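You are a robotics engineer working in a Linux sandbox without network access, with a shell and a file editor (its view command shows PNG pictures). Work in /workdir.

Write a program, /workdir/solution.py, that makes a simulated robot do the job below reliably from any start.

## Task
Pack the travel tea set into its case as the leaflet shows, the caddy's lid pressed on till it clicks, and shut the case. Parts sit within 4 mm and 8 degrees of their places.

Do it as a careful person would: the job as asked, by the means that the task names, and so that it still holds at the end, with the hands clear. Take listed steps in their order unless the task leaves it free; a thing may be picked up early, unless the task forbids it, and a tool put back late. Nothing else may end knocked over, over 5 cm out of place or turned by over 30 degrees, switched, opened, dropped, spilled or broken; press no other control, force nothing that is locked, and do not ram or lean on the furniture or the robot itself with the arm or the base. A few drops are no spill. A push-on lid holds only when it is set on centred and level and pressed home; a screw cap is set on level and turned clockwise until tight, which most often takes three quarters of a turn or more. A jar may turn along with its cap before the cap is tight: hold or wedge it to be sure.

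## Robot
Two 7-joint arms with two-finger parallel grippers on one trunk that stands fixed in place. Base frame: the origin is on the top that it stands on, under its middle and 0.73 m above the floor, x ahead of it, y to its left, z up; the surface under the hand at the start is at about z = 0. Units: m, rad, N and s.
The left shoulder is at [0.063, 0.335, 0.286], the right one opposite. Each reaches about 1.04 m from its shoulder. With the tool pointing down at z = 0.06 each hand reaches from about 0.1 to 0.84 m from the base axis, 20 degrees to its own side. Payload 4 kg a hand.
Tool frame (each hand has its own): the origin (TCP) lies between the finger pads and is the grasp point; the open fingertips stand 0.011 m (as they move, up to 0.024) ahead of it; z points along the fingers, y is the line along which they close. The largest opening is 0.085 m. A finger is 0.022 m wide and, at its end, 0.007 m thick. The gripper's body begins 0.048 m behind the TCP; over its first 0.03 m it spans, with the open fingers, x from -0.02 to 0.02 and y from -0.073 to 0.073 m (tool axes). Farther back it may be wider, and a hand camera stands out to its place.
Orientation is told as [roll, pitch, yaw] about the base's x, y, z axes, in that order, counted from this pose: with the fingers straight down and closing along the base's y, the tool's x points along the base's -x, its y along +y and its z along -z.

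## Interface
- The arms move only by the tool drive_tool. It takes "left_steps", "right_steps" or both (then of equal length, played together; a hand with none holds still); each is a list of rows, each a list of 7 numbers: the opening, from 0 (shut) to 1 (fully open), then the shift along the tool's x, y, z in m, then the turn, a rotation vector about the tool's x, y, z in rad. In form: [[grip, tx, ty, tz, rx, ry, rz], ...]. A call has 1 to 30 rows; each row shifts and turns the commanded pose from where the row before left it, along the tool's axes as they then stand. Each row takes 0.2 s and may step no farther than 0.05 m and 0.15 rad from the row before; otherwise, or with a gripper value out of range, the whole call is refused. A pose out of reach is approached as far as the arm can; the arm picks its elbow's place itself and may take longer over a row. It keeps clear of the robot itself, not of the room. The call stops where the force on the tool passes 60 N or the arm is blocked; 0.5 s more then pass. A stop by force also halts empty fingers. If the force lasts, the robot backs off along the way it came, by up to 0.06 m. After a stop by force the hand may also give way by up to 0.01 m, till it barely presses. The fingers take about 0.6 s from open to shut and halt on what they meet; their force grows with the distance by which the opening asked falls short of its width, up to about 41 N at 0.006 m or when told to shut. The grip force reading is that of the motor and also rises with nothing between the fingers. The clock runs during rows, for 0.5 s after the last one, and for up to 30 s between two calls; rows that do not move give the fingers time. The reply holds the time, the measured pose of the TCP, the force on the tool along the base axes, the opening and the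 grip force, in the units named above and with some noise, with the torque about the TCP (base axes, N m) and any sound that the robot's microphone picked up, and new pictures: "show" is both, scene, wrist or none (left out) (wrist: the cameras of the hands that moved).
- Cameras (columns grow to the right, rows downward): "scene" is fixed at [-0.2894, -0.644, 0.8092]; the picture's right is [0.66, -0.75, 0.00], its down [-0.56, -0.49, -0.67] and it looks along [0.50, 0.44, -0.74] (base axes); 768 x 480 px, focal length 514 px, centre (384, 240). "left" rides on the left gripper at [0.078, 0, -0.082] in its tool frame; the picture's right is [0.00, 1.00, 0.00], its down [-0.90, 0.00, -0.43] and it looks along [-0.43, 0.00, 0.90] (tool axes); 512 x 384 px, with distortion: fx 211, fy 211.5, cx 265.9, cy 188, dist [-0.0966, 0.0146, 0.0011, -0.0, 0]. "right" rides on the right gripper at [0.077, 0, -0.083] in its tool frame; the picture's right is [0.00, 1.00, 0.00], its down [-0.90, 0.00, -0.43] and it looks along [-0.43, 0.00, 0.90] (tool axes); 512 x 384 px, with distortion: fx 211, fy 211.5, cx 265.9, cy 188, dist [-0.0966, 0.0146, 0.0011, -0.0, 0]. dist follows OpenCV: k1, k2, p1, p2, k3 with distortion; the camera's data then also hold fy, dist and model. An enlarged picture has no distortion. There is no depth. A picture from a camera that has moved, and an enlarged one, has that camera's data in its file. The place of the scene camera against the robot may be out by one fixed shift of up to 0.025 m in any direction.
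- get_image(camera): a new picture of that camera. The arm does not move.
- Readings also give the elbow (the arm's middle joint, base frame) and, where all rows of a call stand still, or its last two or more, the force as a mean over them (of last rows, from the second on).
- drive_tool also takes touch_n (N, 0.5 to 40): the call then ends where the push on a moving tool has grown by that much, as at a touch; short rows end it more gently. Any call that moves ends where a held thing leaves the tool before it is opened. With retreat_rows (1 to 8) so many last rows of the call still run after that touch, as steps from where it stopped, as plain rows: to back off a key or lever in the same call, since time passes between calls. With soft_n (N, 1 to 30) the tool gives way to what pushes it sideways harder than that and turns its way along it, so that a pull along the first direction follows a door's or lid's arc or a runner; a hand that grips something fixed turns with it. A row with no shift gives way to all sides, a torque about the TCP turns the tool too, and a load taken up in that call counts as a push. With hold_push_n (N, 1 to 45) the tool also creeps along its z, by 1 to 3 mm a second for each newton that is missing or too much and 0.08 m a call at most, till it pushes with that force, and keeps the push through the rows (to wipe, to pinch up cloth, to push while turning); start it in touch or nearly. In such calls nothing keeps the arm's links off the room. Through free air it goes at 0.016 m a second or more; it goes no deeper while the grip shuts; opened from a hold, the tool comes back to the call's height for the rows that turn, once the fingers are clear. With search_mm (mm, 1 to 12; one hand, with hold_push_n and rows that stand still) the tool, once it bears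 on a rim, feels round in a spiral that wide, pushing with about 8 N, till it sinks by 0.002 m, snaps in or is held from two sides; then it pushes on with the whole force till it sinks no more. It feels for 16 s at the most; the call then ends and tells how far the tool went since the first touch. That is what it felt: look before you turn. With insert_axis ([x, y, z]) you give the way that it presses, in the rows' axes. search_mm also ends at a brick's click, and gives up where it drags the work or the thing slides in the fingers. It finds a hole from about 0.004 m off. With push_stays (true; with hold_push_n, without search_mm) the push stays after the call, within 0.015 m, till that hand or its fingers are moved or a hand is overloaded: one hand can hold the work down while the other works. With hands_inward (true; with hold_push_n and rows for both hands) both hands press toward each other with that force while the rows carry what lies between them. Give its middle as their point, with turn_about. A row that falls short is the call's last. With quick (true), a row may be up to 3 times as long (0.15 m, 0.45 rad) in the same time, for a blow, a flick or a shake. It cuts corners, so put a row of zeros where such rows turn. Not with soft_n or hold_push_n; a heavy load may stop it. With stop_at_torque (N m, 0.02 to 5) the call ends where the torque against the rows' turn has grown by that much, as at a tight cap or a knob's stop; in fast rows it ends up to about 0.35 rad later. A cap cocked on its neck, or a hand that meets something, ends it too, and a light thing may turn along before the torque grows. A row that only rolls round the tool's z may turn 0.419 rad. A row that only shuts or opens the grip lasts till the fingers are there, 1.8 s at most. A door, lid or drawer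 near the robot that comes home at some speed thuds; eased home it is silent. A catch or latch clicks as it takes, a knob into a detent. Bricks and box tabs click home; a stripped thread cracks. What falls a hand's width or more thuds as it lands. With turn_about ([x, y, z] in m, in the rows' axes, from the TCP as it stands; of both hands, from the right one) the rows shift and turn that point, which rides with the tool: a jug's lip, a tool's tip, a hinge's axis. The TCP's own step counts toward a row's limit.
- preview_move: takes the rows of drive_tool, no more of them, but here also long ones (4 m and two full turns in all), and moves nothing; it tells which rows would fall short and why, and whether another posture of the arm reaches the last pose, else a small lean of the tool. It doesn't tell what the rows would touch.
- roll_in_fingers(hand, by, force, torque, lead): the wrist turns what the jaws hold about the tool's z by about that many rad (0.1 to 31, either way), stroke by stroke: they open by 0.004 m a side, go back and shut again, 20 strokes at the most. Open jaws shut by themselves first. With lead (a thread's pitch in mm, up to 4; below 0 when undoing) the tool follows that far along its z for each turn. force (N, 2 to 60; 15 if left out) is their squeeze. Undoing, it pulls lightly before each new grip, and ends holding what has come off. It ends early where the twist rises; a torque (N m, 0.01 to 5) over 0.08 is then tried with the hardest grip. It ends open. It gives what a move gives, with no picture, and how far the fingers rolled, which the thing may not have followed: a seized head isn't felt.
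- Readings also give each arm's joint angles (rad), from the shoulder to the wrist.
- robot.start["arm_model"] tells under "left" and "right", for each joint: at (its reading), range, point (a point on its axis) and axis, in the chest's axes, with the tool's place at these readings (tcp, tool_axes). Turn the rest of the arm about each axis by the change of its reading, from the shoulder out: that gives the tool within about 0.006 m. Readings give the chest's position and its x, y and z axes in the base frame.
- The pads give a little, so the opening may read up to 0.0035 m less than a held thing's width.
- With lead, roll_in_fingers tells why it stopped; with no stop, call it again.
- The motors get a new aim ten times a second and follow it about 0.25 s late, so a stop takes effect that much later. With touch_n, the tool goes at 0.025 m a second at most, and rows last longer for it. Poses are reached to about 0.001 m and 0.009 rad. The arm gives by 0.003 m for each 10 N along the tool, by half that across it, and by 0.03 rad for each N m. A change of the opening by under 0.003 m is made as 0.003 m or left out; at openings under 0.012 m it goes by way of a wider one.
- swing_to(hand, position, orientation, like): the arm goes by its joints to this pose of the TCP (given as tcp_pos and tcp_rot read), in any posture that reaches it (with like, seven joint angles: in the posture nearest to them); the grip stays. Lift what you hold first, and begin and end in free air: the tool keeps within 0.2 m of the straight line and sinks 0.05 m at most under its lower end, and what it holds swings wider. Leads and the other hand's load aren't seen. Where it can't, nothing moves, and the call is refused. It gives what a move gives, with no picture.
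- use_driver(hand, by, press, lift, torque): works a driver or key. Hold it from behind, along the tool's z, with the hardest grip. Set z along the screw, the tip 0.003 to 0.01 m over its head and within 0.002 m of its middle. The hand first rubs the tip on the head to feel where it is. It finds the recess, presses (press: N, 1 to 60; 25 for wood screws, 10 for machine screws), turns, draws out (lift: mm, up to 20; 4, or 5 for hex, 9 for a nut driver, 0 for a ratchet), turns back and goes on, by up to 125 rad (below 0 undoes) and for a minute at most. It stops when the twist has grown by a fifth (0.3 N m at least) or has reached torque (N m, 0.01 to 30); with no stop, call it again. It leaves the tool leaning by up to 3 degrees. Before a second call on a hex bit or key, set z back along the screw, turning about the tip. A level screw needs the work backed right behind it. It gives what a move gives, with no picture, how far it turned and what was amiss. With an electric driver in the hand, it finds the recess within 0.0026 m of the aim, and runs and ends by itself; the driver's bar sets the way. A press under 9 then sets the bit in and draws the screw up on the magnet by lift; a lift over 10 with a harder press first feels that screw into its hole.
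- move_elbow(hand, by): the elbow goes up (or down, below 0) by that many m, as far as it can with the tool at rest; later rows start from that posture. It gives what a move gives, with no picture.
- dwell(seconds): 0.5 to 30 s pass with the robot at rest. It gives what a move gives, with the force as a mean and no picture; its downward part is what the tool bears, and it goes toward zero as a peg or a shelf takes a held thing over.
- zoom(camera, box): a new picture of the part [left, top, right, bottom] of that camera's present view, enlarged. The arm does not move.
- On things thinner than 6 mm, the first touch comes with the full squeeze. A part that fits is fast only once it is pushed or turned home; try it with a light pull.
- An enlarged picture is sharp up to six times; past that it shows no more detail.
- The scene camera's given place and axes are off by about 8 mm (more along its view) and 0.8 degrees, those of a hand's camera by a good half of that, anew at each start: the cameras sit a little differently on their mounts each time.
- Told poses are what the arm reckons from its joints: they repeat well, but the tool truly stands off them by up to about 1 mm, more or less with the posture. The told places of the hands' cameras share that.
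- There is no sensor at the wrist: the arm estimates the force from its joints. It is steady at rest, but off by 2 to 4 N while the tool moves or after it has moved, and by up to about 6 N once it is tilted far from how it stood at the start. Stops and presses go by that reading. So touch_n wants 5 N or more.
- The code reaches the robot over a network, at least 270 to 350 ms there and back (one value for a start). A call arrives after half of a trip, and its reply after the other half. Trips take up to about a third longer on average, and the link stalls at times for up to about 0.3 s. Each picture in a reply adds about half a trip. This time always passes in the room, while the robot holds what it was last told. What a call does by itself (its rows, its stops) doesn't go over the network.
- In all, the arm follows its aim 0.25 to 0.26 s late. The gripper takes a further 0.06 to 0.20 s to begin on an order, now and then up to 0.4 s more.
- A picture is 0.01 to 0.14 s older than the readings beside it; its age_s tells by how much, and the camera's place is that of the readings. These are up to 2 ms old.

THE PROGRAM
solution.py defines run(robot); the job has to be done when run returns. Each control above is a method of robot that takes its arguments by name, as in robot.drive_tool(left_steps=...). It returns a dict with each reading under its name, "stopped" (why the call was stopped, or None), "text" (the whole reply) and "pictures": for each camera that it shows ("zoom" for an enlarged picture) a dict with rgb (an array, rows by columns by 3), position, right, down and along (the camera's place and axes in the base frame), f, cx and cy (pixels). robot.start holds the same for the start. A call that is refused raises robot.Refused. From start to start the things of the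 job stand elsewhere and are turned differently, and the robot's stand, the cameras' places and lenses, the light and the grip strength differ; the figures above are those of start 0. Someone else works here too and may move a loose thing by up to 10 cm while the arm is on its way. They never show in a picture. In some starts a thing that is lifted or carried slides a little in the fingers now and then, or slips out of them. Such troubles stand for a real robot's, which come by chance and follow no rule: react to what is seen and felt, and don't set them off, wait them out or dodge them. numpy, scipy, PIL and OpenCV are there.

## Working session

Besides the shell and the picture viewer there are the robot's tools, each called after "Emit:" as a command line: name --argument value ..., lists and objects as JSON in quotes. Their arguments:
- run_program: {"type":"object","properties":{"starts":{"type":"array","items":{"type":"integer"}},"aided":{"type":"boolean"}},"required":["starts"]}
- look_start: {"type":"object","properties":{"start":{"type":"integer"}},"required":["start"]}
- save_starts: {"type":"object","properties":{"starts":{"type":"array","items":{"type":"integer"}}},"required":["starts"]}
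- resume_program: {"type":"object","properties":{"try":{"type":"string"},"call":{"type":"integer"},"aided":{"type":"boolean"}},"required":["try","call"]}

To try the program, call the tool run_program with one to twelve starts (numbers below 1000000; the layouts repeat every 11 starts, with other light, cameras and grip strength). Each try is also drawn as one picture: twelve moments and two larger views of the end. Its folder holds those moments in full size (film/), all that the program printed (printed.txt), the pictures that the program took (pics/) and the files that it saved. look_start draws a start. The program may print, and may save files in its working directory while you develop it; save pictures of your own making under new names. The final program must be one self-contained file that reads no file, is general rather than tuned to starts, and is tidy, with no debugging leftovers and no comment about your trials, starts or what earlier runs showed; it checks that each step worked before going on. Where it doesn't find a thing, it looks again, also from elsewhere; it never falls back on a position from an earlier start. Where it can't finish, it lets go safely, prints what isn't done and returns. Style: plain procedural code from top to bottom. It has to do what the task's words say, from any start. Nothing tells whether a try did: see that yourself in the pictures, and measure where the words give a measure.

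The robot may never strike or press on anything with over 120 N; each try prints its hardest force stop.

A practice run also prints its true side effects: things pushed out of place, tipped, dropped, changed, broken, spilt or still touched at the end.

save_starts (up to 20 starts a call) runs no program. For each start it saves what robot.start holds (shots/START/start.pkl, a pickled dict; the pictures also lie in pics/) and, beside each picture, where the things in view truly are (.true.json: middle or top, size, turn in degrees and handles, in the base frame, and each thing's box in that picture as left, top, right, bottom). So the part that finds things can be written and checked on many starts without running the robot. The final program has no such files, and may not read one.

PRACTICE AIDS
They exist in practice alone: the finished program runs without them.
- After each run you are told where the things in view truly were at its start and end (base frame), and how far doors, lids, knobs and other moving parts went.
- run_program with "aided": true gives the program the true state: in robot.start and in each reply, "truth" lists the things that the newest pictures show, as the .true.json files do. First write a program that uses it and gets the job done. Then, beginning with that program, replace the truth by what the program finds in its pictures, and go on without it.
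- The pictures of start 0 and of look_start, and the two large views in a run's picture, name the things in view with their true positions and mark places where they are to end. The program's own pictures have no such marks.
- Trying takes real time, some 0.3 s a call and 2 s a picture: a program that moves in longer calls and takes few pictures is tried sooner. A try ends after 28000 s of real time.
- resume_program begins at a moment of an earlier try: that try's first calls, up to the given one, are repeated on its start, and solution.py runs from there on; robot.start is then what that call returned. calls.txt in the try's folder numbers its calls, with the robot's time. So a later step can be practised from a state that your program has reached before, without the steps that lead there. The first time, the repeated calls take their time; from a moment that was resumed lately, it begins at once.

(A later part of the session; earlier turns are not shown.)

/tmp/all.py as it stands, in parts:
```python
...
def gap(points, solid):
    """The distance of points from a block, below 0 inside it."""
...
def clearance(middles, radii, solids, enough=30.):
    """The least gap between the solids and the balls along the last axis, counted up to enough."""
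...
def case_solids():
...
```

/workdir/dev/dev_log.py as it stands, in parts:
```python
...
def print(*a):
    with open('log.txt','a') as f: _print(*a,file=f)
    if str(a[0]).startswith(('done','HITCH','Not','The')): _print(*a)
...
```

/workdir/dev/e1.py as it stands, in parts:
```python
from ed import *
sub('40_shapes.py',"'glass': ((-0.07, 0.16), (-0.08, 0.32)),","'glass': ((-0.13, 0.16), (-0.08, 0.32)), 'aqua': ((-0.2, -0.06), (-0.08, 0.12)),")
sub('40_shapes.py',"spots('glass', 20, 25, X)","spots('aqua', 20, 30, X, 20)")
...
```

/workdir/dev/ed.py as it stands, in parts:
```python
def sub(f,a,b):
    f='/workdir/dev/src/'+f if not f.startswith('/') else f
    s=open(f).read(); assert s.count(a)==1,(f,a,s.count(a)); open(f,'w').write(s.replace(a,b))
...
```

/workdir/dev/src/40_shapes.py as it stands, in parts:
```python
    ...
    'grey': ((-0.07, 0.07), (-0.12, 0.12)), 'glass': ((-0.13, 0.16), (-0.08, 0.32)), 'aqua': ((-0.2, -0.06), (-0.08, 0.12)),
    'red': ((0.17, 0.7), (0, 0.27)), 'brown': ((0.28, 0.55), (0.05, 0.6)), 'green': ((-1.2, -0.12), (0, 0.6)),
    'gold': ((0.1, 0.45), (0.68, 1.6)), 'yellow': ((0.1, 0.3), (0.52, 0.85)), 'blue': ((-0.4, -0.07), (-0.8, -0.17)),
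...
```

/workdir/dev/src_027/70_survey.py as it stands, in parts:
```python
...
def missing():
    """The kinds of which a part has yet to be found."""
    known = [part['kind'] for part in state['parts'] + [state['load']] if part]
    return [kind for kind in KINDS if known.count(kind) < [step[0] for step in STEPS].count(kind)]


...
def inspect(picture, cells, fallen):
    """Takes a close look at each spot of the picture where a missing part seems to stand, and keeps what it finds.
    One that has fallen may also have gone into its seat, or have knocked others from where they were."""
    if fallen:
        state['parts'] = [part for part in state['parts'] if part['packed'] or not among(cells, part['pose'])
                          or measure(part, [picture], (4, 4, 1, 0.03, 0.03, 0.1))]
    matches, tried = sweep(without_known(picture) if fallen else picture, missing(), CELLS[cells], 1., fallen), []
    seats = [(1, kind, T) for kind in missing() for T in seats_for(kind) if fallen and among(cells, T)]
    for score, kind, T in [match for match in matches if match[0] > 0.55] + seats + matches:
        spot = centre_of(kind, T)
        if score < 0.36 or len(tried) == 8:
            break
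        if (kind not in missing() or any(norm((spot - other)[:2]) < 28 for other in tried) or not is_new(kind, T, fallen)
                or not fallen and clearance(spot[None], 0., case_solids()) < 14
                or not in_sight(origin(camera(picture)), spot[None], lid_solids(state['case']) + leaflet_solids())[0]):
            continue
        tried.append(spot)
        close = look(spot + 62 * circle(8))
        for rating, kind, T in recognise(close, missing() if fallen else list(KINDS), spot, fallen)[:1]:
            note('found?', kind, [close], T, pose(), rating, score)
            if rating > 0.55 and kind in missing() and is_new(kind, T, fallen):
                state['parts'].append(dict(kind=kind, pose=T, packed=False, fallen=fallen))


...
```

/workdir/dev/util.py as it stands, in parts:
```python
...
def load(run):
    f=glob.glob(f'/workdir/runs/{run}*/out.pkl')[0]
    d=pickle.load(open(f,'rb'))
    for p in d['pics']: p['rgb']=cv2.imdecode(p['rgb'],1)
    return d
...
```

View /workdir/pics/a.png

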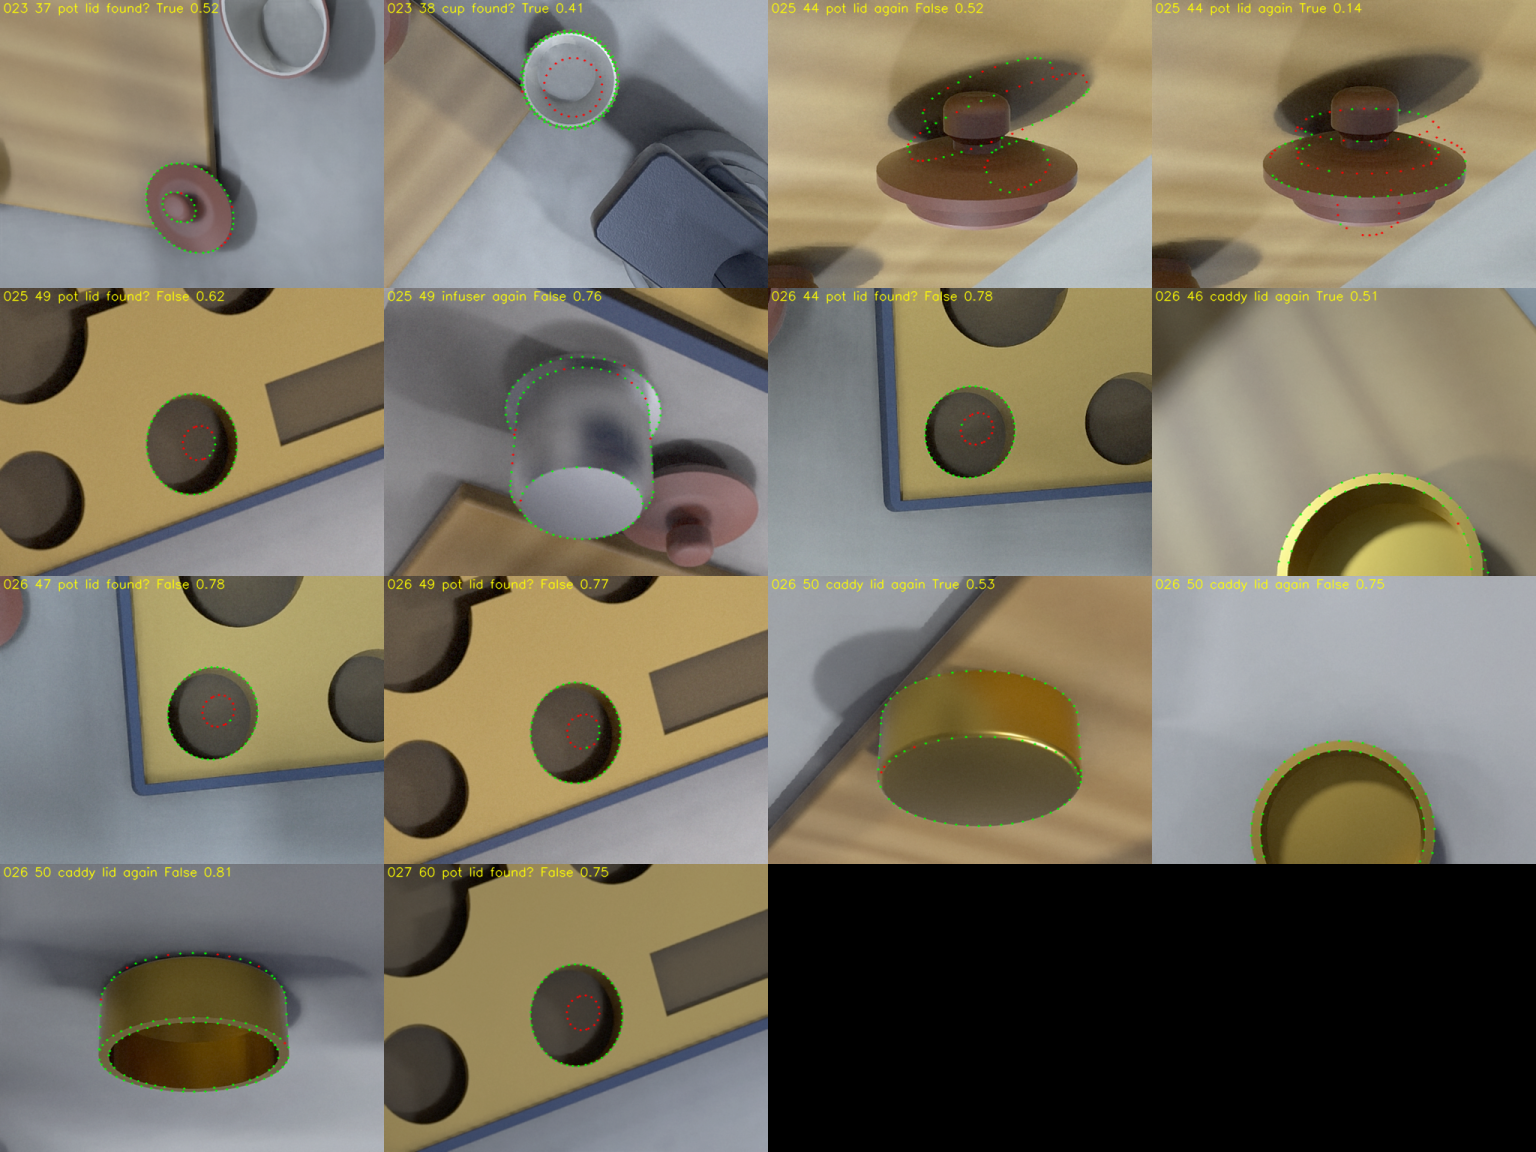

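```bash
cd /workdir/dev; export OMP_NUM_THREADS=1; python - <<'E'
from ed import *
sub('40_shapes.py',"'brown': ((0.28, 0.55), (0.05, 0.6))","'brown': ((0.24, 0.55), (0.05, 0.6))")
sub('70_survey.py',"or not fallen and clearance(spot[None], 0., case_solids()) < 14","or not fallen and gap(spot[None] * [1, 1, 0], case_solids()[0])[0] < 14")
sub('70_survey.py',"if rating > 0.55 and kind in missing()","if rating > (0.55 if fallen else 0.6) and kind in missing()")
E
cat tplan.py; python - <<'E'
import json
L=json.load(open('layouts.json'))
for k,v in L.items():
    t=v['things'];g=lambda n:[x for x in t if n in x['name']]
    f=lambda x:(round(x['centre'][0]*1e3),round(x['centre'][1]*1e3),x.get('yaw'))
    print(k,[f(x) for x in t if x['name']=='travel tea case'],[f(x) for x in g('board')],[f(x) for x in g('leaflet')],{a:b for a,b in v.items() if a!='things'})
E
```

```text
import json,time,sys
exec(''.join(open(f'src/{n}.py').read() for n in('10_basics','20_room','30_plan','40_shapes')))
NAMES={'little clay pot':('pot',23.5),'infuser basket':('infuser',16),'clay pot lid':('pot lid',12.2),'glass tea pitcher':('pitcher',31),'small tea caddy':('caddy',28),'caddy lid':('caddy lid',8),'small clay cup':('cup',16),'bamboo tea scoop':('scoop',7.5)}
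def load_truth(tr):
    boards=[pose(np.array(t['centre'])*1e3,Z*np.radians(t.get('yaw',0))) for t in tr if 'board' in t['name']]
    bs=[t for t in tr if 'board' in t['name']]
    state.update(parts=[],load=None,hand=None,lid=LID_OPEN,aim={h:rest_pose(h) for h in SIDE})
    for t in tr:
        c=np.array(t['centre'])*1e3;yaw=np.radians(t.get('yaw',0))
        if t['name']=='travel tea case': state['case']=pose(c*[1,1,0],Z*yaw)
        elif 'leaflet' in t['name']: state['leaflet']=pose(c*[1,1,0],Z*yaw)@shift(Y,-96.5)
        elif t['name'] in NAMES:
            k,h=NAMES[t['name']];i=np.argmin([norm(origin(b)-c) for b in boards]);b=boards[i]
            l=origin(inv(b)@pose(c));a=np.argmax(np.abs(l[:2])-np.array(bs[i]['size'][:2])*500);out=b[:3,a]*np.sign(l[a])
            state['parts'].append(dict(kind=k,pose=pose(c,np.cross(Z,out)*np.radians(t.get('tilt',0)))@about(Z,yaw)@shift(Z,-h),packed=False))
def dry(routes=True):
    for n,(kind,at,rim,host) in enumerate(STEPS):
        seat=state['case']@pose(at);depth=rim-at[2];t0=time.time()
        ways=[(w[0],w[1],w[2],p) for p in state['parts'] if p['kind']==kind and not p['packed'] for w in best_holds(p,seat,depth)[:1]]
        if not ways:
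            p=[p for p in state['parts'] if p['kind']==kind and not p['packed']][0]
            w=best_holds(p,None,0)
            print('  ',kind,'NO DIRECT; pick only',[(round(a[0],1),a[1],round(np.degrees(tilt_of(a[2])))) for a in w[:1]])
        else:
            c,h,G,p=min(ways,key=lambda w:w[0]);state['hand']=h
            T=p['pose']@G;tools=seat@same_turns(kind)@G;sc,drop=seat_cost(h,p,tools,depth)
            sc=sc+0.2*np.abs(posture(h,tools)[0][:,6]-posture(h,T)[0][6]);i=np.argmin(sc);txt=''
            if routes:
                r1=route(h,state['aim'][h],backed_off(T),gripper_balls(KINDS[kind]['width']+WIDE),solids_for(h))
                balls=np.vstack([gripper_balls(KINDS[kind]['width']),part_balls(kind,inv(G))])
                r2=route(h,lifted(T),shift(Z,depth+16)@tools[i],balls,solids_for(h,p))
                txt='r1 %s r2 %s'%('NONE' if r1 is None else len(r1),'NONE' if r2 is None else '%d top %d gap %.0f'%(len(r2),(r2@inv(G))[:,2,3].max(),room(h,r2,balls,solids_for(h,p))[0].min()))
            if c>12 or tilt_of(G)>0.6 or 'NONE' in txt or VERB: print('  ',kind,h,'%.1f'%c,'lean %d'%np.degrees(tilt_of(G)),'drop',drop[i],txt,'%.1fs'%(time.time()-t0))
            state['aim']={k:rest_pose(k) for k in SIDE};state['aim'][h]=backed_off(tools[i])
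        p['pose']=seat;p['packed']=True
    state['aim']={k:rest_pose(k) for k in SIDE}
    print('   lid',[(round(c),h,round(np.degrees(l)),round(np.degrees(np.arcsin(T[0][:3,2]@state['case'][:3,0]))),[int(np.degrees(np.arctan2((inv(state['case'])@t)[1,2],-t[2,2]))) for t in T[::5]]) for c,h,T,l in lid_swings()[:2]])
if __name__=='__main__':
    L=json.load(open('layouts.json'));VERB=len(sys.argv)>1
    for k in (sys.argv[1:] or L):
        print(k);load_truth(L[k]['things']);dry()
0 [(215, -223, -89.0)] [(233, -500, -90.0), (233, 110, -90.0)] [(487, 171, -90.0)] {'start': {'stopped': None, 'time_s': 0.0, 'left_tcp_pos': [0.5423, -0.0322, 0.2888], 'left_tcp_rot': [0.0, 0.0, 0.0], 'left_wrist_force': [0.0, 0.0, 0.0], 'left_moment': [0.0, 0.0, 0.0], 'left_opening': 0.0853, 'left_finger_force': 0.2, 'left_joint angles': [0.569, 0.768, -0.199, 0.787, 0.138, 1.597, 2.431], 'left_elbow': [0.308, 0.1781, 0.5899], 'right_tcp_pos': [0.4298, -0.618, 0.2462], 'right_tcp_rot': [-0.002, 0.0, 0.0], 'right_wrist_force': [0.0, 0.0, 0.0], 'right_moment': [0.0, 0.0, 0.0], 'right_opening': 0.0853, 'right_finger_force': 0.1, 'right_joint angles': [-0.478, 0.431, 0.278, 1.518, -0.122, 1.208, -2.367], 'right_elbow': [0.2151, -0.417, 0.667], 'chest position': [-0.0001, -0.0, 0.2858], 'chest axes': [[1.0, 0.0, 0.0], [0.0, 1.0, 0.0], [0.0, 0.0, 1.0]], 'arm_model': {'left': {'at': [0.56915, 0.76742, -0.19967, 0.78749, 0.13806, 1.59645, 2.43177], 'range': [[-3.05433, 3.05433], [-2.19911, 2.19911], [-3.05433, 3.05433], [0.03491, 2.53073], [-3.05433, 3.05433], [-2.04204, 2.04204], [-3.05433, 3.05433]], 'point': [[0.06, 0.33, -0.1283], [0.0629, 0.3345, 0.0], [0.1894, 0.2612, 0.1514], [0.3083, 0.1777, 0.3037], [0.4622, 0.0371, 0.3099], [0.5423, -0.0321, 0.3127], [0.5422, -0.0322, 0.1452]], 'axis': [[0.0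, 0.0, -1.0], [0.5389, 0.8424, 0.0], [0.5849, -0.3741, 0.7197], [0.6484, 0.7488, -0.1377], [0.758, -0.6517, 0.0256], [0.6519, 0.7583, 0.0], [0.0, -0.0001, -1.0]], 'slides': [False, False, False, False, False, False, False], 'tcp': [0.5422, -0.0322, 0.0032], 'tool_axes': [[-1.0, 0.0003, 0.0], [0.0003, 1.0, -0.0001], [0.0, -0.0001, -1.0]]}, 'right': {'at': [-0.47805, 0.43092, 0.27786, 1.51791, -0.122, 1.20829, -2.36667], 'range': [[-3.05433, 3.05433], [-2.19911, 2.19911], [-3.05433, 3.05433], [0.03491, 2.53073], [-3.05433, 3.05433], [-2.04204, 2.04204], [-3.05433, 3.05433]], 'point': [[0.06, -0.33, -0.1283], [0.0575, -0.3348, 0.0], [0.1326, -0.3809, 0.1912], [0.2149, -0.4166, 0.3816], [0.3584, -0.5483, 0.3073], [0.4294, -0.6176, 0.2699], [0.4296, -0.6177, 0.1024]], 'axis': [[0.0, 0.0, 1.0], [0.46, 0.8879, 0.0], [-0.3709, 0.1922, -0.9086], [0.6636, 0.7392, -0.1146], [-0.6683, 0.6547, 0.3531], [0.6996, 0.7145, -0.0007], [-0.0007, 0.0016, 1.0]], 'slides': [False, False, False, False, False, False, False], 'tcp': [0.4297, -0.6179, -0.0396], 'tool_axes': [[-1.0, -0.0002, -0.0007], [-0.0002, 1.0, -0.0016], [0.0007, -0.0016, -1.0]]}}}}
1 [(236, -112, 177.0)] [(283, -350, -90.0), (283, 260, -90.0)] [(557, 262, -87.0)] {'start': {'stopped': None, 'time_s': 0.0, 'left_tcp_pos': [0.3604, 0.1081, 0.352], 'left_tcp_rot': [0.0, 0.002, 0.002], 'left_wrist_force': [0.0, 0.0, 0.0], 'left_moment': [0.0, 0.0, 0.0], 'left_opening': 0.0852, 'left_finger_force': 0.0, 'left_joint angles': [0.314, 0.169, -0.382, 1.541, 0.061, 1.445, 2.442], 'left_elbow': [0.127, 0.3139, 0.7011], 'right_tcp_pos': [0.4336, -0.1519, 0.2732], 'right_tcp_rot': [0.0, -0.002, 0.004], 'right_wrist_force': [0.0, 0.0, 0.0], 'right_moment': [0.0, 0.0, 0.0], 'right_opening': 0.0852, 'right_finger_force': 0.1, 'right_joint angles':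 [-0.051, 0.361, -0.682, 1.616, 0.237, 1.248, 2.468], 'right_elbow': [0.2041, -0.3438, 0.681], 'chest position': [0.0001, -0.0001, 0.2857], 'chest axes': [[1.0, 0.0, 0.0], [0.0, 1.0, 0.0], [0.0, 0.0, 1.0]], 'arm_model': {'left': {'at': [0.31468, 0.16895, -0.38153, 1.54165, 0.06126, 1.44426, 2.44102], 'range': [[-3.05433, 3.05433], [-2.19911, 2.19911], [-3.05433, 3.05433], [0.03491, 2.53073], [-3.05433, 3.05433], [-2.04204, 2.04204], [-3.05433, 3.05433]], 'point': [[0.06, 0.33, -0.1283], [0.0617, 0.3351, 0.0], [0.0973, 0.3302, 0.2074], [0.1268, 0.3144, 0.4152], [0.281, 0.1764, 0.3891], [0.3613, 0.1086, 0.3756], [0.3608, 0.1083, 0.2082]], 'axis': [[0.0, 0.0, -1.0], [0.3096, 0.9509, 0.0], [0.1598, -0.052, 0.9858], [0.6363, 0.7689, -0.0626], [0.759, -0.6385, -0.1272], [0.6436, 0.7654, -0.0019], [-0.002, -0.0008, -1.0]], 'slides': [False, False, False, False, False, False, False], 'tcp': [0.3605, 0.1082, 0.0661], 'tool_axes': [[-1.0, -0.0014, 0.002], [-0.0014, 1.0, -0.0008], [-0.002, -0.0008, -1.0]]}, 'right': {'at': [-0.04992, 0.36093, -0.68242, 1.61652, 0.23754, 1.24774, 2.46842], 'range': [[-3.05433, 3.05433], [-2.19911, 2.19911], [-3.05433, 3.05433], [0.03491, 2.53073], [-3.05433, 3.05433], [-2.04204, 2.04204], [-3.05433, 3.05433]], 'point': [[0.06, -0.33, -0.1283], [0.0597, -0.3354, 0.0], [0.1336, -0.3454, 0.1969], [0.2043, -0.344, 0.3951], [0.355, -0.2151, 0.3306], [0.4332, -0.152, 0.297], [0.4333, -0.1519, 0.1296]], 'axis': [[0.0, 0.0, 1.0], [0.0498, 0.9988, 0.0], [-0.3527, 0.0176, -0.9356], [-0.5506, 0.8045, 0.2227], [-0.7397, -0.5939, 0.3165], [-0.6262, 0.7796, -0.0005], [-0.0011, -0.0003, 1.0]], 'slides': [False, False, False, False, False, False, False], 'tcp': [0.4335, -0.1518, -0.0125], 'tool_axes': [[-1.0, -0.0036, -0.0011], [-0.0036, 1.0, 0.0003], [0.0011, 0.0003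, -1.0]]}}}}
2 [(309, -123, -163.0)] [(337, 211, -88.0), (333, -400, -90.0)] [(613, 278, -87.0)] {'start': {'stopped': None, 'time_s': 0.0, 'left_tcp_pos': [0.4387, 0.1384, 0.2891], 'left_tcp_rot': [0.0, 0.0, 0.002], 'left_wrist_force': [0.0, 0.0, 0.0], 'left_moment': [0.0, 0.0, 0.0], 'left_opening': 0.0851, 'left_finger_force': 0.0, 'left_joint angles': [-0.072, 0.398, -0.778, 1.543, 0.284, 1.318, 2.402], 'left_elbow': [0.2181, 0.348, 0.6759], 'right_tcp_pos': [0.4761, -0.2623, 0.3305], 'right_tcp_rot': [0.0, 0.0, 0.0], 'right_wrist_force': [0.0, 0.0, 0.0], 'right_moment': [0.0, 0.0, 0.0], 'right_opening': 0.0851, 'right_finger_force': 0.2, 'right_joint angles': [-0.609, 0.564, -1.316, 1.442, 0.545, 1.545, 2.464], 'right_elbow': [0.2338, -0.464, 0.645], 'chest position': [0.0001, 0.0002, 0.2857], 'chest axes': [[1.0, 0.0, 0.0], [0.0, 1.0, 0.0], [0.0, 0.0, 1.0]], 'arm_model': {'left': {'at': [-0.07121, 0.39724, -0.77754, 1.54287, 0.28362, 1.31825, 2.40122], 'range': [[-3.05433, 3.05433], [-2.19911, 2.19911], [-3.05433, 3.05433], [0.03491, 2.53073], [-3.05433, 3.05433], [-2.04204, 2.04204], [-3.05433, 3.05433]], 'point': [[0.06, 0.33, -0.1283], [0.0596, 0.3354, 0.0], [0.1403, 0.3475, 0.194], [0.2177, 0.3485, 0.3898], [0.3632, 0.2078, 0.3394], [0.4389, 0.1386, 0.3129], [0.4387, 0.1384, 0.1455]], 'axis': [[0.0, 0.0, -1.0], [-0.0712, 0.9975, 0.0], [0.3859, 0.0275, 0.9221], [0.5946, 0.7568, -0.2714], [0.7159, -0.652, -0.2499], [0.6733, 0.7394, -0.0005], [-0.0003, -0.0004, -1.0]], 'slides': [False, False, False, False, False, False, False], 'tcp': [0.4387, 0.1383, 0.0034], 'tool_axes': [[-1.0, -0.0018, 0.0003], [-0.0018, 1.0, -0.0004], [-0.0003, -0.0004, -1.0]]}, 'right': {'at': [-0.60895, 0.56409, -1.31511, 1.44199, 0.54419, 1.54444, 2.46406], 'range': [[-3.05433, 3.05433], [-2.19911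, 2.19911], [-3.05433, 3.05433], [0.03491, 2.53073], [-3.05433, 3.05433], [-2.04204, 2.04204], [-3.05433, 3.05433]], 'point': [[0.06, -0.33, -0.1283], [0.0569, -0.3344, 0.0], [0.1455, -0.404, 0.1778], [0.2344, -0.464, 0.3589], [0.3934, -0.3291, 0.3569], [0.4758, -0.2626, 0.3542], [0.4759, -0.2624, 0.1867]], 'axis': [[0.0, 0.0, 1.0], [0.5719, 0.8203, 0.0], [-0.4385, 0.3058, -0.8451], [-0.5261, 0.6751, 0.5172], [-0.7789, -0.6266, 0.0256], [-0.6268, 0.7792, -0.0004], [-0.0008, -0.0002, 1.0]], 'slides': [False, False, False, False, False, False, False], 'tcp': [0.476, -0.2624, 0.0447], 'tool_axes': [[-1.0, 0.0001, -0.0008], [0.0001, 1.0, 0.0002], [0.0008, 0.0002, -1.0]]}}}}
3 [(263, -236, -88.0)] [(283, -500, -90.0), (283, 110, -90.0)] [(551, 41, -87.0)] {'start': {'stopped': None, 'time_s': 0.0, 'left_tcp_pos': [0.5355, -0.0913, 0.2494], 'left_tcp_rot': [0.0, 0.0, 0.0], 'left_wrist_force': [0.0, 0.0, 0.0], 'left_moment': [0.0, 0.0, 0.0], 'left_opening': 0.0853, 'left_finger_force': 0.0, 'left_joint angles': [0.747, 0.866, 0.073, 0.702, -0.056, 1.576, 2.442], 'left_elbow': [0.2993, 0.1158, 0.558], 'right_tcp_pos': [0.4258, -0.4604, 0.345], 'right_tcp_rot': [-0.002, -0.001, 0.0], 'right_wrist_force': [0.0, 0.0, 0.0], 'right_moment': [0.0, 0.0, 0.0], 'right_opening': 0.0853, 'right_finger_force': 0.1, 'right_joint angles': [0.384, 0.234, 0.939, 1.555, -0.19, 1.447, -2.576], 'right_elbow': [0.1581, -0.2989, 0.6939], 'chest position': [0.0002, 0.0, 0.2858], 'chest axes': [[1.0, 0.0, 0.0], [0.0, 1.0, 0.0], [0.0, 0.0, 1.0]], 'arm_model': {'left': {'at': [0.7463, 0.86638, 0.0733, 0.70127, -0.05603, 1.57533, 2.44241], 'range': [[-3.05433, 3.05433], [-2.19911, 2.19911], [-3.05433, 3.05433], [0.03491, 2.53073], [-3.05433, 3.05433], [-2.04204, 2.04204], [-3.05433, 3.05433]], 'point': [[0.06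, 0.33, -0.1283], [0.0636, 0.3339, 0.0], [0.1857, 0.2298, 0.1363], [0.2993, 0.1161, 0.2721], [0.4548, -0.0229, 0.2727], [0.5357, -0.0912, 0.2732], [0.5356, -0.0913, 0.1057]], 'axis': [[0.0, 0.0, -1.0], [0.6789, 0.7343, 0.0], [0.5595, -0.5173, 0.6475], [0.6422, 0.7645, 0.0558], [0.7655, -0.6434, 0.0045], [0.6434, 0.7655, -0.0002], [-0.0002, -0.0001, -1.0]], 'slides': [False, False, False, False, False, False, False], 'tcp': [0.5356, -0.0914, -0.0363], 'tool_axes': [[-1.0, -0.0002, 0.0002], [-0.0002, 1.0, -0.0001], [-0.0002, -0.0001, -1.0]]}, 'right': {'at': [0.38432, 0.2344, 0.93864, 1.55491, -0.18989, 1.4467, -2.57663], 'range': [[-3.05433, 3.05433], [-2.19911, 2.19911], [-3.05433, 3.05433], [0.03491, 2.53073], [-3.05433, 3.05433], [-2.04204, 2.04204], [-3.05433, 3.05433]], 'point': [[0.06, -0.33, -0.1283], [0.062, -0.335, 0.0], [0.1097, -0.3226, 0.2047], [0.1583, -0.2989, 0.4081], [0.3363, -0.4042, 0.3815], [0.4252, -0.4603, 0.3686], [0.4255, -0.4603, 0.2011]], 'axis': [[0.0, 0.0, 1.0], [-0.3749, 0.9271, 0.0], [-0.2154, -0.0871, -0.9726], [0.506, 0.8419, -0.1874], [-0.8385, 0.531, 0.1218], [0.535, 0.8448, -0.0001], [-0.0016, 0.0011, 1.0]], 'slides': [False, False, False, False, False, False, False], 'tcp': [0.4258, -0.4605, 0.0591], 'tool_axes': [[-1.0, -0.0003, -0.0016], [-0.0003, 1.0, -0.0011], [0.0016, -0.0011, -1.0]]}}}}
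4 [(291, -235, -87.0)] [(352, 114, -88.0), (333, -500, -90.0)] [(605, 176, -87.0)] {'start': {'stopped': None, 'time_s': 0.0, 'left_tcp_pos': [0.3755, -0.0142, 0.2783], 'left_tcp_rot': [0.002, 0.002, 0.0], 'left_wrist_force': [0.0, 0.0, 0.0], 'left_moment': [0.0, 0.0, 0.0], 'left_opening': 0.0851, 'left_finger_force': 0.1, 'left_joint angles': [0.782, 0.405, -0.066, 1.44, 0.026, 1.299, 2.292], 'left_elbow': [0.181, 0.217, 0.673], 'right_tcp_pos': [0.3995, -0.4182, 0.3297], 'right_tcp_rot': [0.0, 0.0, 0.002], 'right_wrist_force': [0.0, 0.0, 0.0], 'right_moment': [0.0, 0.0, 0.0], 'right_opening': 0.0851, 'right_finger_force': 0.1, 'right_joint angles': [0.918, 0.38, 1.628, 1.707, -0.382, 1.466, -2.382], 'right_elbow': [0.1682, -0.209, 0.6739], 'chest position': [0.0, -0.0, 0.2859], 'chest axes': [[1.0, 0.0, 0.0], [0.0, 1.0, 0.0], [0.0, 0.0, 1.0]], 'arm_model': {'left': {'at': [0.78243, 0.40527, -0.0658, 1.44042, 0.02705, 1.29835, 2.29109], 'range': [[-3.05433, 3.05433], [-2.19911, 2.19911], [-3.05433, 3.05433], [0.03491, 2.53073], [-3.05433, 3.05433], [-2.04204, 2.04204], [-3.05433, 3.05433]], 'point': [[0.06, 0.33, -0.1283], [0.0638, 0.3338, 0.0], [0.1271, 0.2799, 0.1934], [0.1812, 0.2172, 0.3869], [0.3088, 0.0622, 0.3307], [0.376, -0.0146, 0.302], [0.3757, -0.0145, 0.1346]], 'axis': [[0.0, 0.0, -1.0], [0.705, 0.7093, 0.0], [0.2796, -0.2779, 0.919], [0.7463, 0.6652, -0.0259], [0.6353, -0.7233, -0.2705], [0.7514, 0.6599, 0.0001], [-0.0009, 0.0012, -1.0]], 'slides': [False, False, False, False, False, False, False], 'tcp': [0.3756, -0.0143, -0.0075], 'tool_axes': [[-1.0, -0.0005, 0.0009], [-0.0005, 1.0, 0.0012], [-0.0009, 0.0012, -1.0]]}, 'right': {'at': [0.91804, 0.38048, 1.62909, 1.70676, -0.3824, 1.46625, -2.38307], 'range': [[-3.05433, 3.05433], [-2.19911, 2.19911], [-3.05433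, 3.05433], [0.03491, 2.53073], [-3.05433, 3.05433], [-2.04204, 2.04204], [-3.05433, 3.05433]], 'point': [[0.06, -0.33, -0.1283], [0.0643, -0.3333, 0.0], [0.1168, -0.2751, 0.1954], [0.1681, -0.2085, 0.3884], [0.3226, -0.3465, 0.3642], [0.3993, -0.4188, 0.3532], [0.3994, -0.4186, 0.1857]], 'axis': [[0.0, 0.0, 1.0], [-0.7945, 0.6073, 0.0], [-0.2255, -0.295, -0.9285], [0.6093, 0.701, -0.3707], [-0.7226, 0.6833, 0.1044], [0.6871, 0.7266, 0.0004], [-0.0003, -0.0003, 1.0]], 'slides': [False, False, False, False, False, False, False], 'tcp': [0.3995, -0.4185, 0.0437], 'tool_axes': [[-1.0, -0.001, -0.0003], [-0.001, 1.0, 0.0003], [0.0003, 0.0003, -1.0]]}}}}
< truncated 499 characters >, 0.0, 0.0], 'right_wrist_force': [0.0, 0.0, 0.0], 'right_moment': [0.0, 0.0, 0.0], 'right_opening': 0.0853, 'right_finger_force': 0.1, 'right_joint angles': [0.295, 0.305, 0.915, 1.548, -0.244, 1.407, -2.505], 'right_elbow': [0.188, -0.2991, 0.686], 'chest position': [0.0001, 0.0001, 0.2857], 'chest axes': [[1.0, 0.0, 0.0], [0.0, 1.0, 0.0], [0.0, 0.0, 1.0]], 'arm_model': {'left': {'at': [0.56287, 0.46932, -0.41713, 1.48231, 0.19565, 1.2315, 2.13646], 'range': [[-3.05433, 3.05433], [-2.19911, 2.19911], [-3.05433, 3.05433], [0.03491, 2.53073], [-3.05433, 3.05433], [-2.04204, 2.04204], [-3.05433, 3.05433]], 'point': [[0.06, 0.33, -0.1283], [0.0629, 0.3345, 0.0], [0.1467, 0.2892, 0.1877], [0.2221, 0.2347, 0.3765], [0.3224, 0.0651, 0.3082], [0.3758, -0.0194, 0.273], [0.3756, -0.0194, 0.1055]], 'axis': [[0.0, 0.0, -1.0], [0.5337, 0.8457, 0.0], [0.3825, -0.2414, 0.8919], [0.7935, 0.5803, -0.1832], [0.5053, -0.7961, -0.333], [0.8443, 0.5359, 0.0], [-0.0001, 0.0002, -1.0]], 'slides': [False, False, False, False, False, False, False], 'tcp': [0.3756, -0.0194, -0.0365], 'tool_axes': [[-1.0, 0.0001, 0.0001],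 [0.0001, 1.0, 0.0002], [-0.0001, 0.0002, -1.0]]}, 'right': {'at': [0.29409, 0.30613, 0.91455, 1.54776, -0.24452, 1.40743, -2.5042], 'range': [[-3.05433, 3.05433], [-2.19911, 2.19911], [-3.05433, 3.05433], [0.03491, 2.53073], [-3.05433, 3.05433], [-2.04204, 2.04204], [-3.05433, 3.05433]], 'point': [[0.06, -0.33, -0.1283], [0.0616, -0.3351, 0.0], [0.1241, -0.3229, 0.2006], [0.1882, -0.2994, 0.3997], [0.357, -0.4167, 0.3644], [0.4411, -0.4788, 0.3473], [0.4413, -0.4787, 0.1798]], 'axis': [[0.0, 0.0, 1.0], [-0.2899, 0.9571, 0.0], [-0.2884, -0.0874, -0.9535], [0.5461, 0.8029, -0.2388], [-0.7929, 0.5875, 0.1619], [0.5953, 0.8035, 0.0001], [-0.0006, 0.0004, 1.0]], 'slides': [False, False, False, False, False, False, False], 'tcp': [0.4414, -0.4788, 0.0378], 'tool_axes': [[-1.0, 0.0003, -0.0006], [0.0003, 1.0, -0.0004], [0.0006, -0.0004, -1.0]]}}}}
6 [(277, -190, 172.0)] [(283, -450, -90.0), (283, 160, -90.0)] [(545, 182, -90.0)] {'start': {'stopped': None, 'time_s': 0.0, 'left_tcp_pos': [0.5418, 0.0406, 0.3307], 'left_tcp_rot': [0.0, 0.0, 0.0], 'left_wrist_force': [0.0, 0.0, 0.0], 'left_moment': [0.0, 0.0, 0.0], 'left_opening': 0.0853, 'left_finger_force': 0.0, 'left_joint angles': [0.41, 0.649, -0.3, 0.888, 0.18, 1.623, 2.499], 'left_elbow': [0.2941, 0.2339, 0.6219], 'right_tcp_pos': [0.46, -0.426, 0.2729], 'right_tcp_rot': [0.002, 0.0, 0.0], 'right_wrist_force': [0.0, 0.0, 0.0], 'right_moment': [0.0, 0.0, 0.0], 'right_opening': 0.0853, 'right_finger_force': 0.1, 'right_joint angles': [0.478, 0.382, 1.011, 1.665, -0.339, 1.283, -2.545], 'right_elbow': [0.2078, -0.263, 0.6739], 'chest position': [0.0001, 0.0001, 0.2859], 'chest axes': [[1.0, 0.0, 0.0], [0.0, 1.0, 0.0], [0.0, 0.0, 1.0]], 'head pan, tilt': [-0.283, 1.096], 'arm_model': {'left': {'at': [0.41033, 0.64926, -0.30072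, 0.88925, 0.18047, 1.62333, 2.49949], 'range': [[-3.05433, 3.05433], [-2.19911, 2.19911], [-3.05433, 3.05433], [0.03491, 2.53073], [-3.05433, 3.05433], [-2.04204, 2.04204], [-3.05433, 3.05433]], 'point': [[0.06, 0.33, -0.1283], [0.0621, 0.3349, 0.0], [0.1813, 0.29, 0.1676], [0.2942, 0.2343, 0.3363], [0.457, 0.1046, 0.3486], [0.5415, 0.041, 0.3542], [0.5416, 0.0408, 0.1868]], 'axis': [[0.0, 0.0, -1.0], [0.3989, 0.917, 0.0], [0.5544, -0.2412, 0.7965], [0.5973, 0.7818, -0.1791], [0.7993, -0.5985, 0.0534], [0.5994, 0.8005, 0.0001], [0.0008, -0.0005, -1.0]], 'slides': [False, False, False, False, False, False, False], 'tcp': [0.5417, 0.0407, 0.0447], 'tool_axes': [[-1.0, 0.0005, -0.0008], [0.0005, 1.0, -0.0005], [0.0008, -0.0005, -1.0]]}, 'right': {'at': [0.47822, 0.38258, 1.01072, 1.66557, -0.33842, 1.28247, -2.54399], 'range': [[-3.05433, 3.05433], [-2.19911, 2.19911], [-3.05433, 3.05433], [0.03491, 2.53073], [-3.05433, 3.05433], [-2.04204, 2.04204], [-3.05433, 3.05433]], 'point': [[0.06, -0.33, -0.1283], [0.0625, -0.3348, 0.0], [0.1351, -0.3043, 0.1952], [0.2077, -0.2629, 0.3884], [0.3758, -0.37, 0.3269], [0.4598, -0.427, 0.2967], [0.46, -0.4264, 0.1292]], 'axis': [[0.0, 0.0, 1.0], [-0.4601, 0.8879, 0.0], [-0.3314, -0.1718, -0.9277], [0.4534, 0.8333, -0.3163], [-0.7923, 0.5394, 0.2853], [0.5633, 0.8263, 0.0021], [-0.0005, -0.0023, 1.0]], 'slides': [False, False, False, False, False, False, False], 'tcp': [0.46, -0.4261, -0.0128], 'tool_axes': [[-1.0, 0.0009, -0.0004], [0.0009, 1.0, 0.0023], [0.0005, 0.0023, -1.0]]}}}}
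7 [(320, -122, -168.0)] [(333, 210, -90.0), (333, -400, -90.0)] [(616, 193, -87.0)] {'start': {'stopped': None, 'time_s': 0.0, 'left_tcp_pos': [0.4186, 0.1898, 0.2599], 'left_tcp_rot': [0.0, 0.0, 0.0], 'left_wrist_force': [0.0, 0.0, 0.0], 'left_moment': [0.0, 0.0, 0.0], 'left_opening': 0.0853, 'left_finger_force': 0.0, 'left_joint angles': [-0.169, 0.309, -0.702, 1.731, 0.213, 1.18, 2.55], 'left_elbow': [0.1811, 0.3578, 0.6881], 'right_tcp_pos': [0.4296, -0.1642, 0.3257], 'right_tcp_rot': [0.0, 0.0, 0.0], 'right_wrist_force': [0.0, 0.0, 0.0], 'right_moment': [0.0, 0.0, 0.0], 'right_opening': 0.0853, 'right_finger_force': 0.0, 'right_joint angles': [-0.141, 0.318, -0.771, 1.513, 0.223, 1.4, 2.499], 'right_elbow': [0.1849, -0.355, 0.6869], 'chest position': [0.0, 0.0, 0.2858], 'chest axes': [[1.0, 0.0, 0.0], [0.0, 1.0, 0.0], [0.0, 0.0, 1.0]], 'arm_model': {'left': {'at': [-0.16912, 0.30857, -0.70232, 1.73154, 0.2138, 1.17984, 2.54958], 'range': [[-3.05433, 3.05433], [-2.19911, 2.19911], [-3.05433, 3.05433], [0.03491, 2.53073], [-3.05433, 3.05433], [-2.04204, 2.04204], [-3.05433, 3.05433]], 'point': [[0.06, 0.33, -0.1283], [0.0591, 0.3353, 0.0], [0.121, 0.3523, 0.2005], [0.1809, 0.3576, 0.4022], [0.3378, 0.2447, 0.3239], [0.419, 0.1899, 0.2835], [0.4188, 0.1898, 0.1161]], 'axis': [[0.0, 0.0, -1.0], [-0.1684, 0.9857, 0.0], [0.2994, 0.0511, 0.9528], [0.4781, 0.8561, -0.1962], [0.7672, -0.5158, -0.3814], [0.5579, 0.8299, -0.0001], [-0.0004, 0.0001, -1.0]], 'slides': [False, False, False, False, False, False, False], 'tcp': [0.4187, 0.1898, -0.026], 'tool_axes': [[-1.0, -0.0001, 0.0004], [-0.0001, 1.0, 0.0001], [-0.0004, 0.0001, -1.0]]}, 'right': {'at': [-0.14207, 0.318, -0.77126, 1.51303, 0.22323, 1.40045, 2.49966], 'range': [[-3.05433, 3.05433], [-2.19911, 2.19911], [-3.05433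, 3.05433], [0.03491, 2.53073], [-3.05433, 3.05433], [-2.04204, 2.04204], [-3.05433, 3.05433]], 'point': [[0.06, -0.33, -0.1283], [0.0592, -0.3353, 0.0], [0.1234, -0.3509, 0.1999], [0.185, -0.3551, 0.4011], [0.346, -0.227, 0.3673], [0.4296, -0.1644, 0.3494], [0.4296, -0.1642, 0.1819]], 'axis': [[0.0, 0.0, 1.0], [0.1415, 0.9899, 0.0], [-0.3094, 0.0442, -0.9499], [-0.5539, 0.8036, 0.2179], [-0.7895, -0.59, 0.1689], [-0.5987, 0.801, -0.0003], [-0.0007, -0.0001, 1.0]], 'slides': [False, False, False, False, False, False, False], 'tcp': [0.4297, -0.1642, 0.0399], 'tool_axes': [[-1.0, 0.0001, -0.0007], [0.0001, 1.0, 0.0002], [0.0007, 0.0001, -1.0]]}}}}
8 [(471, -329, 110.0)] [(245, -569, -96.0), (234, 108, -82.0)] [(500, 171, -89.0)] {'start': {'stopped': None, 'time_s': 0.0, 'left_tcp_pos': [0.5443, -0.0011, 0.32], 'left_tcp_rot': [0.0, 0.0, 0.0], 'left_wrist_force': [0.0, 0.0, 0.0], 'left_moment': [0.0, 0.0, 0.0], 'left_opening': 0.0851, 'left_finger_force': 0.0, 'left_joint angles': [0.541, 0.712, -0.15, 0.787, 0.099, 1.646, 2.494], 'left_elbow': [0.298, 0.1929, 0.605], 'right_tcp_pos': [0.46, -0.5956, 0.2986], 'right_tcp_rot': [-0.002, 0.0, 0.0], 'right_wrist_force': [0.0, 0.0, 0.0], 'right_moment': [0.0, 0.0, 0.0], 'right_opening': 0.0851, 'right_finger_force': 0.1, 'right_joint angles': [-0.253, 0.443, 0.532, 1.363, -0.222, 1.395, -2.36], 'right_elbow': [0.236, -0.3821, 0.665], 'chest position': [0.0001, -0.0001, 0.2858], 'chest axes': [[1.0, 0.0, 0.0], [0.0, 1.0, 0.0], [0.0, 0.0, 1.0]], 'arm_model': {'left': {'at': [0.5407, 0.71297, -0.1508, 0.78662, 0.09896, 1.64654, 2.49425], 'range': [[-3.05433, 3.05433], [-2.19911, 2.19911], [-3.05433, 3.05433], [0.03491, 2.53073], [-3.05433, 3.05433], [-2.04204, 2.04204], [-3.05433, 3.05433]], 'point': [[0.06, 0.33, -0.1283], [0.0628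, 0.3346, 0.0], [0.184, 0.2692, 0.1592], [0.2981, 0.1934, 0.3189], [0.46, 0.063, 0.3355], [0.5441, -0.0009, 0.3436], [0.5441, -0.0011, 0.1761]], 'axis': [[0.0, 0.0, -1.0], [0.5148, 0.8573, 0.0], [0.5607, -0.3367, 0.7565], [0.6064, 0.7891, -0.0982], [0.7952, -0.6016, 0.0764], [0.6033, 0.7975, 0.0003], [0.0008, -0.0002, -1.0]], 'slides': [False, False, False, False, False, False, False], 'tcp': [0.5442, -0.0011, 0.0341], 'tool_axes': [[-1.0, 0.0002, -0.0008], [0.0002, 1.0, -0.0002], [0.0008, -0.0002, -1.0]]}, 'right': {'at': [-0.2536, 0.44279, 0.53145, 1.36293, -0.22235, 1.39365, -2.36021], 'range': [[-3.05433, 3.05433], [-2.19911, 2.19911], [-3.05433, 3.05433], [0.03491, 2.53073], [-3.05433, 3.05433], [-2.04204, 2.04204], [-3.05433, 3.05433]], 'point': [[0.06, -0.33, -0.1283], [0.0587, -0.3352, 0.0], [0.1443, -0.364, 0.1901], [0.2358, -0.382, 0.3788], [0.3857, -0.522, 0.341], [0.4598, -0.5953, 0.3225], [0.4601, -0.5953, 0.155]], 'axis': [[0.0, 0.0, 1.0], [0.2509, 0.968, 0.0], [-0.4148, 0.1075, -0.9036], [0.6596, 0.7196, -0.2171], [-0.6989, 0.6935, 0.1749], [0.7043, 0.7099, -0.0001], [-0.0008, 0.001, 1.0]], 'slides': [False, False, False, False, False, False, False], 'tcp': [0.4602, -0.5955, 0.013], 'tool_axes': [[-1.0, 0.0001, -0.0008], [0.0001, 1.0, -0.001], [0.0008, -0.001, -1.0]]}}}}
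9 [(282, -137, -92.0)] [(337, 214, -89.0), (346, -407, -86.0)] [(625, 256, -92.0)] {'start': {'stopped': None, 'time_s': 0.0, 'left_tcp_pos': [0.4366, 0.1447, 0.2856], 'left_tcp_rot': [0.0, -0.002, 0.0], 'left_wrist_force': [0.0, 0.0, 0.0], 'left_moment': [0.0, 0.0, 0.0], 'left_opening': 0.0853, 'left_finger_force': 0.1, 'left_joint angles': [0.063, 0.337, -0.541, 1.573, 0.178, 1.279, 2.512], 'left_elbow': [0.196, 0.3279, 0.684], 'right_tcp_pos': [0.4799, -0.255, 0.3424], 'right_tcp_rot': [0.0, 0.0, 0.0], 'right_wrist_force': [0.0, 0.0, 0.0], 'right_moment': [0.0, 0.0, 0.0], 'right_opening': 0.0853, 'right_finger_force': 0.1, 'right_joint angles': [-0.559, 0.534, -1.25, 1.395, 0.504, 1.562, 2.496], 'right_elbow': [0.2319, -0.4487, 0.6509], 'chest position': [-0.0001, 0.0, 0.2857], 'chest axes': [[1.0, 0.0, 0.0], [0.0, 1.0, 0.0], [0.0, 0.0, 1.0]], 'arm_model': {'left': {'at': [0.06248, 0.3372, -0.54035, 1.57307, 0.17872, 1.2795, 2.5124], 'range': [[-3.05433, 3.05433], [-2.19911, 2.19911], [-3.05433, 3.05433], [0.03491, 2.53073], [-3.05433, 3.05433], [-2.04204, 2.04204], [-3.05433, 3.05433]], 'point': [[0.06, 0.33, -0.1283], [0.0603, 0.3354, 0.0], [0.1302, 0.3374, 0.1986], [0.1963, 0.3278, 0.3982], [0.3543, 0.205, 0.3397], [0.4363, 0.1451, 0.3094], [0.4364, 0.1448, 0.1419]], 'axis': [[0.0, 0.0, -1.0], [0.0625, 0.998, 0.0], [0.3302, -0.0207, 0.9437], [0.5381, 0.8255, -0.1702], [0.7747, -0.564, -0.2859], [0.5886, 0.8084, 0.0001], [0.0012, -0.0007, -1.0]], 'slides': [False, False, False, False, False, False, False], 'tcp': [0.4365, 0.1447, -0.0001], 'tool_axes': [[-1.0, 0.0001, -0.0012], [0.0001, 1.0, -0.0007], [0.0012, -0.0007, -1.0]]}, 'right': {'at': [-0.55903, 0.53407, -1.24878, 1.39469, 0.5044, 1.56242, 2.49565], 'range': [[-3.05433, 3.05433], [-2.19911, 2.19911], [-3.05433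, 3.05433], [0.03491, 2.53073], [-3.05433, 3.05433], [-2.04204, 2.04204], [-3.05433, 3.05433]], 'point': [[0.06, -0.33, -0.1283], [0.0571, -0.3346, 0.0], [0.1446, -0.3968, 0.1811], [0.232, -0.4491, 0.3653], [0.3951, -0.3191, 0.3667], [0.4795, -0.2552, 0.3659], [0.4795, -0.255, 0.1984]], 'axis': [[0.0, 0.0, 1.0], [0.5304, 0.8477, 0.0], [-0.4316, 0.27, -0.8607], [-0.5243, 0.7013, 0.4829], [-0.7983, -0.6022, 0.0078], [-0.6022, 0.7983, -0.0004], [-0.0006, 0.0, 1.0]], 'slides': [False, False, False, False, False, False, False], 'tcp': [0.4796, -0.255, 0.0564], 'tool_axes': [[-1.0, -0.0004, -0.0006], [-0.0004, 1.0, 0.0], [0.0006, 0.0, -1.0]]}}}}
10 [(282, -237, -82.0)] [(333, -500, -90.0), (341, 107, -92.0)] [(610, 130, -90.0)] {'start': {'stopped': None, 'time_s': 0.0, 'left_tcp_pos': [0.5402, -0.0578, 0.2912], 'left_tcp_rot': [0.0, 0.0, 0.0], 'left_wrist_force': [0.0, 0.0, 0.0], 'left_moment': [0.0, 0.0, 0.0], 'left_opening': 0.0852, 'left_finger_force': 0.0, 'left_joint angles': [0.623, 0.817, -0.173, 0.681, 0.126, 1.651, 2.41], 'left_elbow': [0.3121, 0.156, 0.5747], 'right_tcp_pos': [0.4319, -0.5764, 0.328], 'right_tcp_rot': [-0.002, 0.002, 0.002], 'right_wrist_force': [0.0, 0.0, 0.0], 'right_moment': [0.0, 0.0, 0.0], 'right_opening': 0.0852, 'right_finger_force': 0.0, 'right_joint angles': [-0.258, 0.34, 0.478, 1.407, -0.154, 1.433, -2.407], 'right_elbow': [0.1971, -0.3721, 0.6822], 'chest position': [0.0, 0.0, 0.2858], 'chest axes': [[1.0, 0.0, 0.0], [0.0, 1.0, 0.0], [0.0, 0.0, 1.0]], 'arm_model': {'left': {'at': [0.62238, 0.81612, -0.17226, 0.68138, 0.12531, 1.65143, 2.41013], 'range': [[-3.05433, 3.05433], [-2.19911, 2.19911], [-3.05433, 3.05433], [0.03491, 2.53073], [-3.05433, 3.05433], [-2.04204, 2.04204], [-3.05433, 3.05433]], 'point': [[0.06, 0.33, -0.1283], [0.0631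, 0.3344, 0.0], [0.1914, 0.2502, 0.1441], [0.3116, 0.1562, 0.289], [0.4621, 0.0128, 0.3065], [0.5406, -0.0578, 0.315], [0.5403, -0.0579, 0.1475]], 'axis': [[0.0, 0.0, -1.0], [0.583, 0.8125, 0.0], [0.5919, -0.4247, 0.685], [0.6698, 0.732, -0.1249], [0.7422, -0.6654, 0.08], [0.6676, 0.7445, -0.0003], [-0.0006, 0.0002, -1.0]], 'slides': [False, False, False, False, False, False, False], 'tcp': [0.5402, -0.0579, 0.0055], 'tool_axes': [[-1.0, -0.0004, 0.0006], [-0.0004, 1.0, 0.0002], [-0.0006, 0.0002, -1.0]]}, 'right': {'at': [-0.25761, 0.33982, 0.47839, 1.40621, -0.15341, 1.43292, -2.40681], 'range': [[-3.05433, 3.05433], [-2.19911, 2.19911], [-3.05433, 3.05433], [0.03491, 2.53073], [-3.05433, 3.05433], [-2.04204, 2.04204], [-3.05433, 3.05433]], 'point': [[0.06, -0.33, -0.1283], [0.0586, -0.3352, 0.0], [0.1248, -0.3592, 0.1984], [0.1967, -0.3723, 0.3958], [0.3541, -0.5058, 0.3662], [0.4322, -0.576, 0.3516], [0.4321, -0.5761, 0.1842]], 'axis': [[0.0, 0.0, 1.0], [0.2548, 0.967, 0.0], [-0.3223, 0.0849, -0.9428], [0.6459, 0.7479, -0.1534], [-0.7356, 0.6634, 0.1373], [0.6695, 0.7428, -0.0021], [0.0013, 0.0016, 1.0]], 'slides': [False, False, False, False, False, False, False], 'tcp': [0.4319, -0.5763, 0.0421], 'tool_axes': [[-1.0, -0.0012, 0.0013], [-0.0012, 1.0, -0.0016], [-0.0013, -0.0016, -1.0]]}}}}
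```

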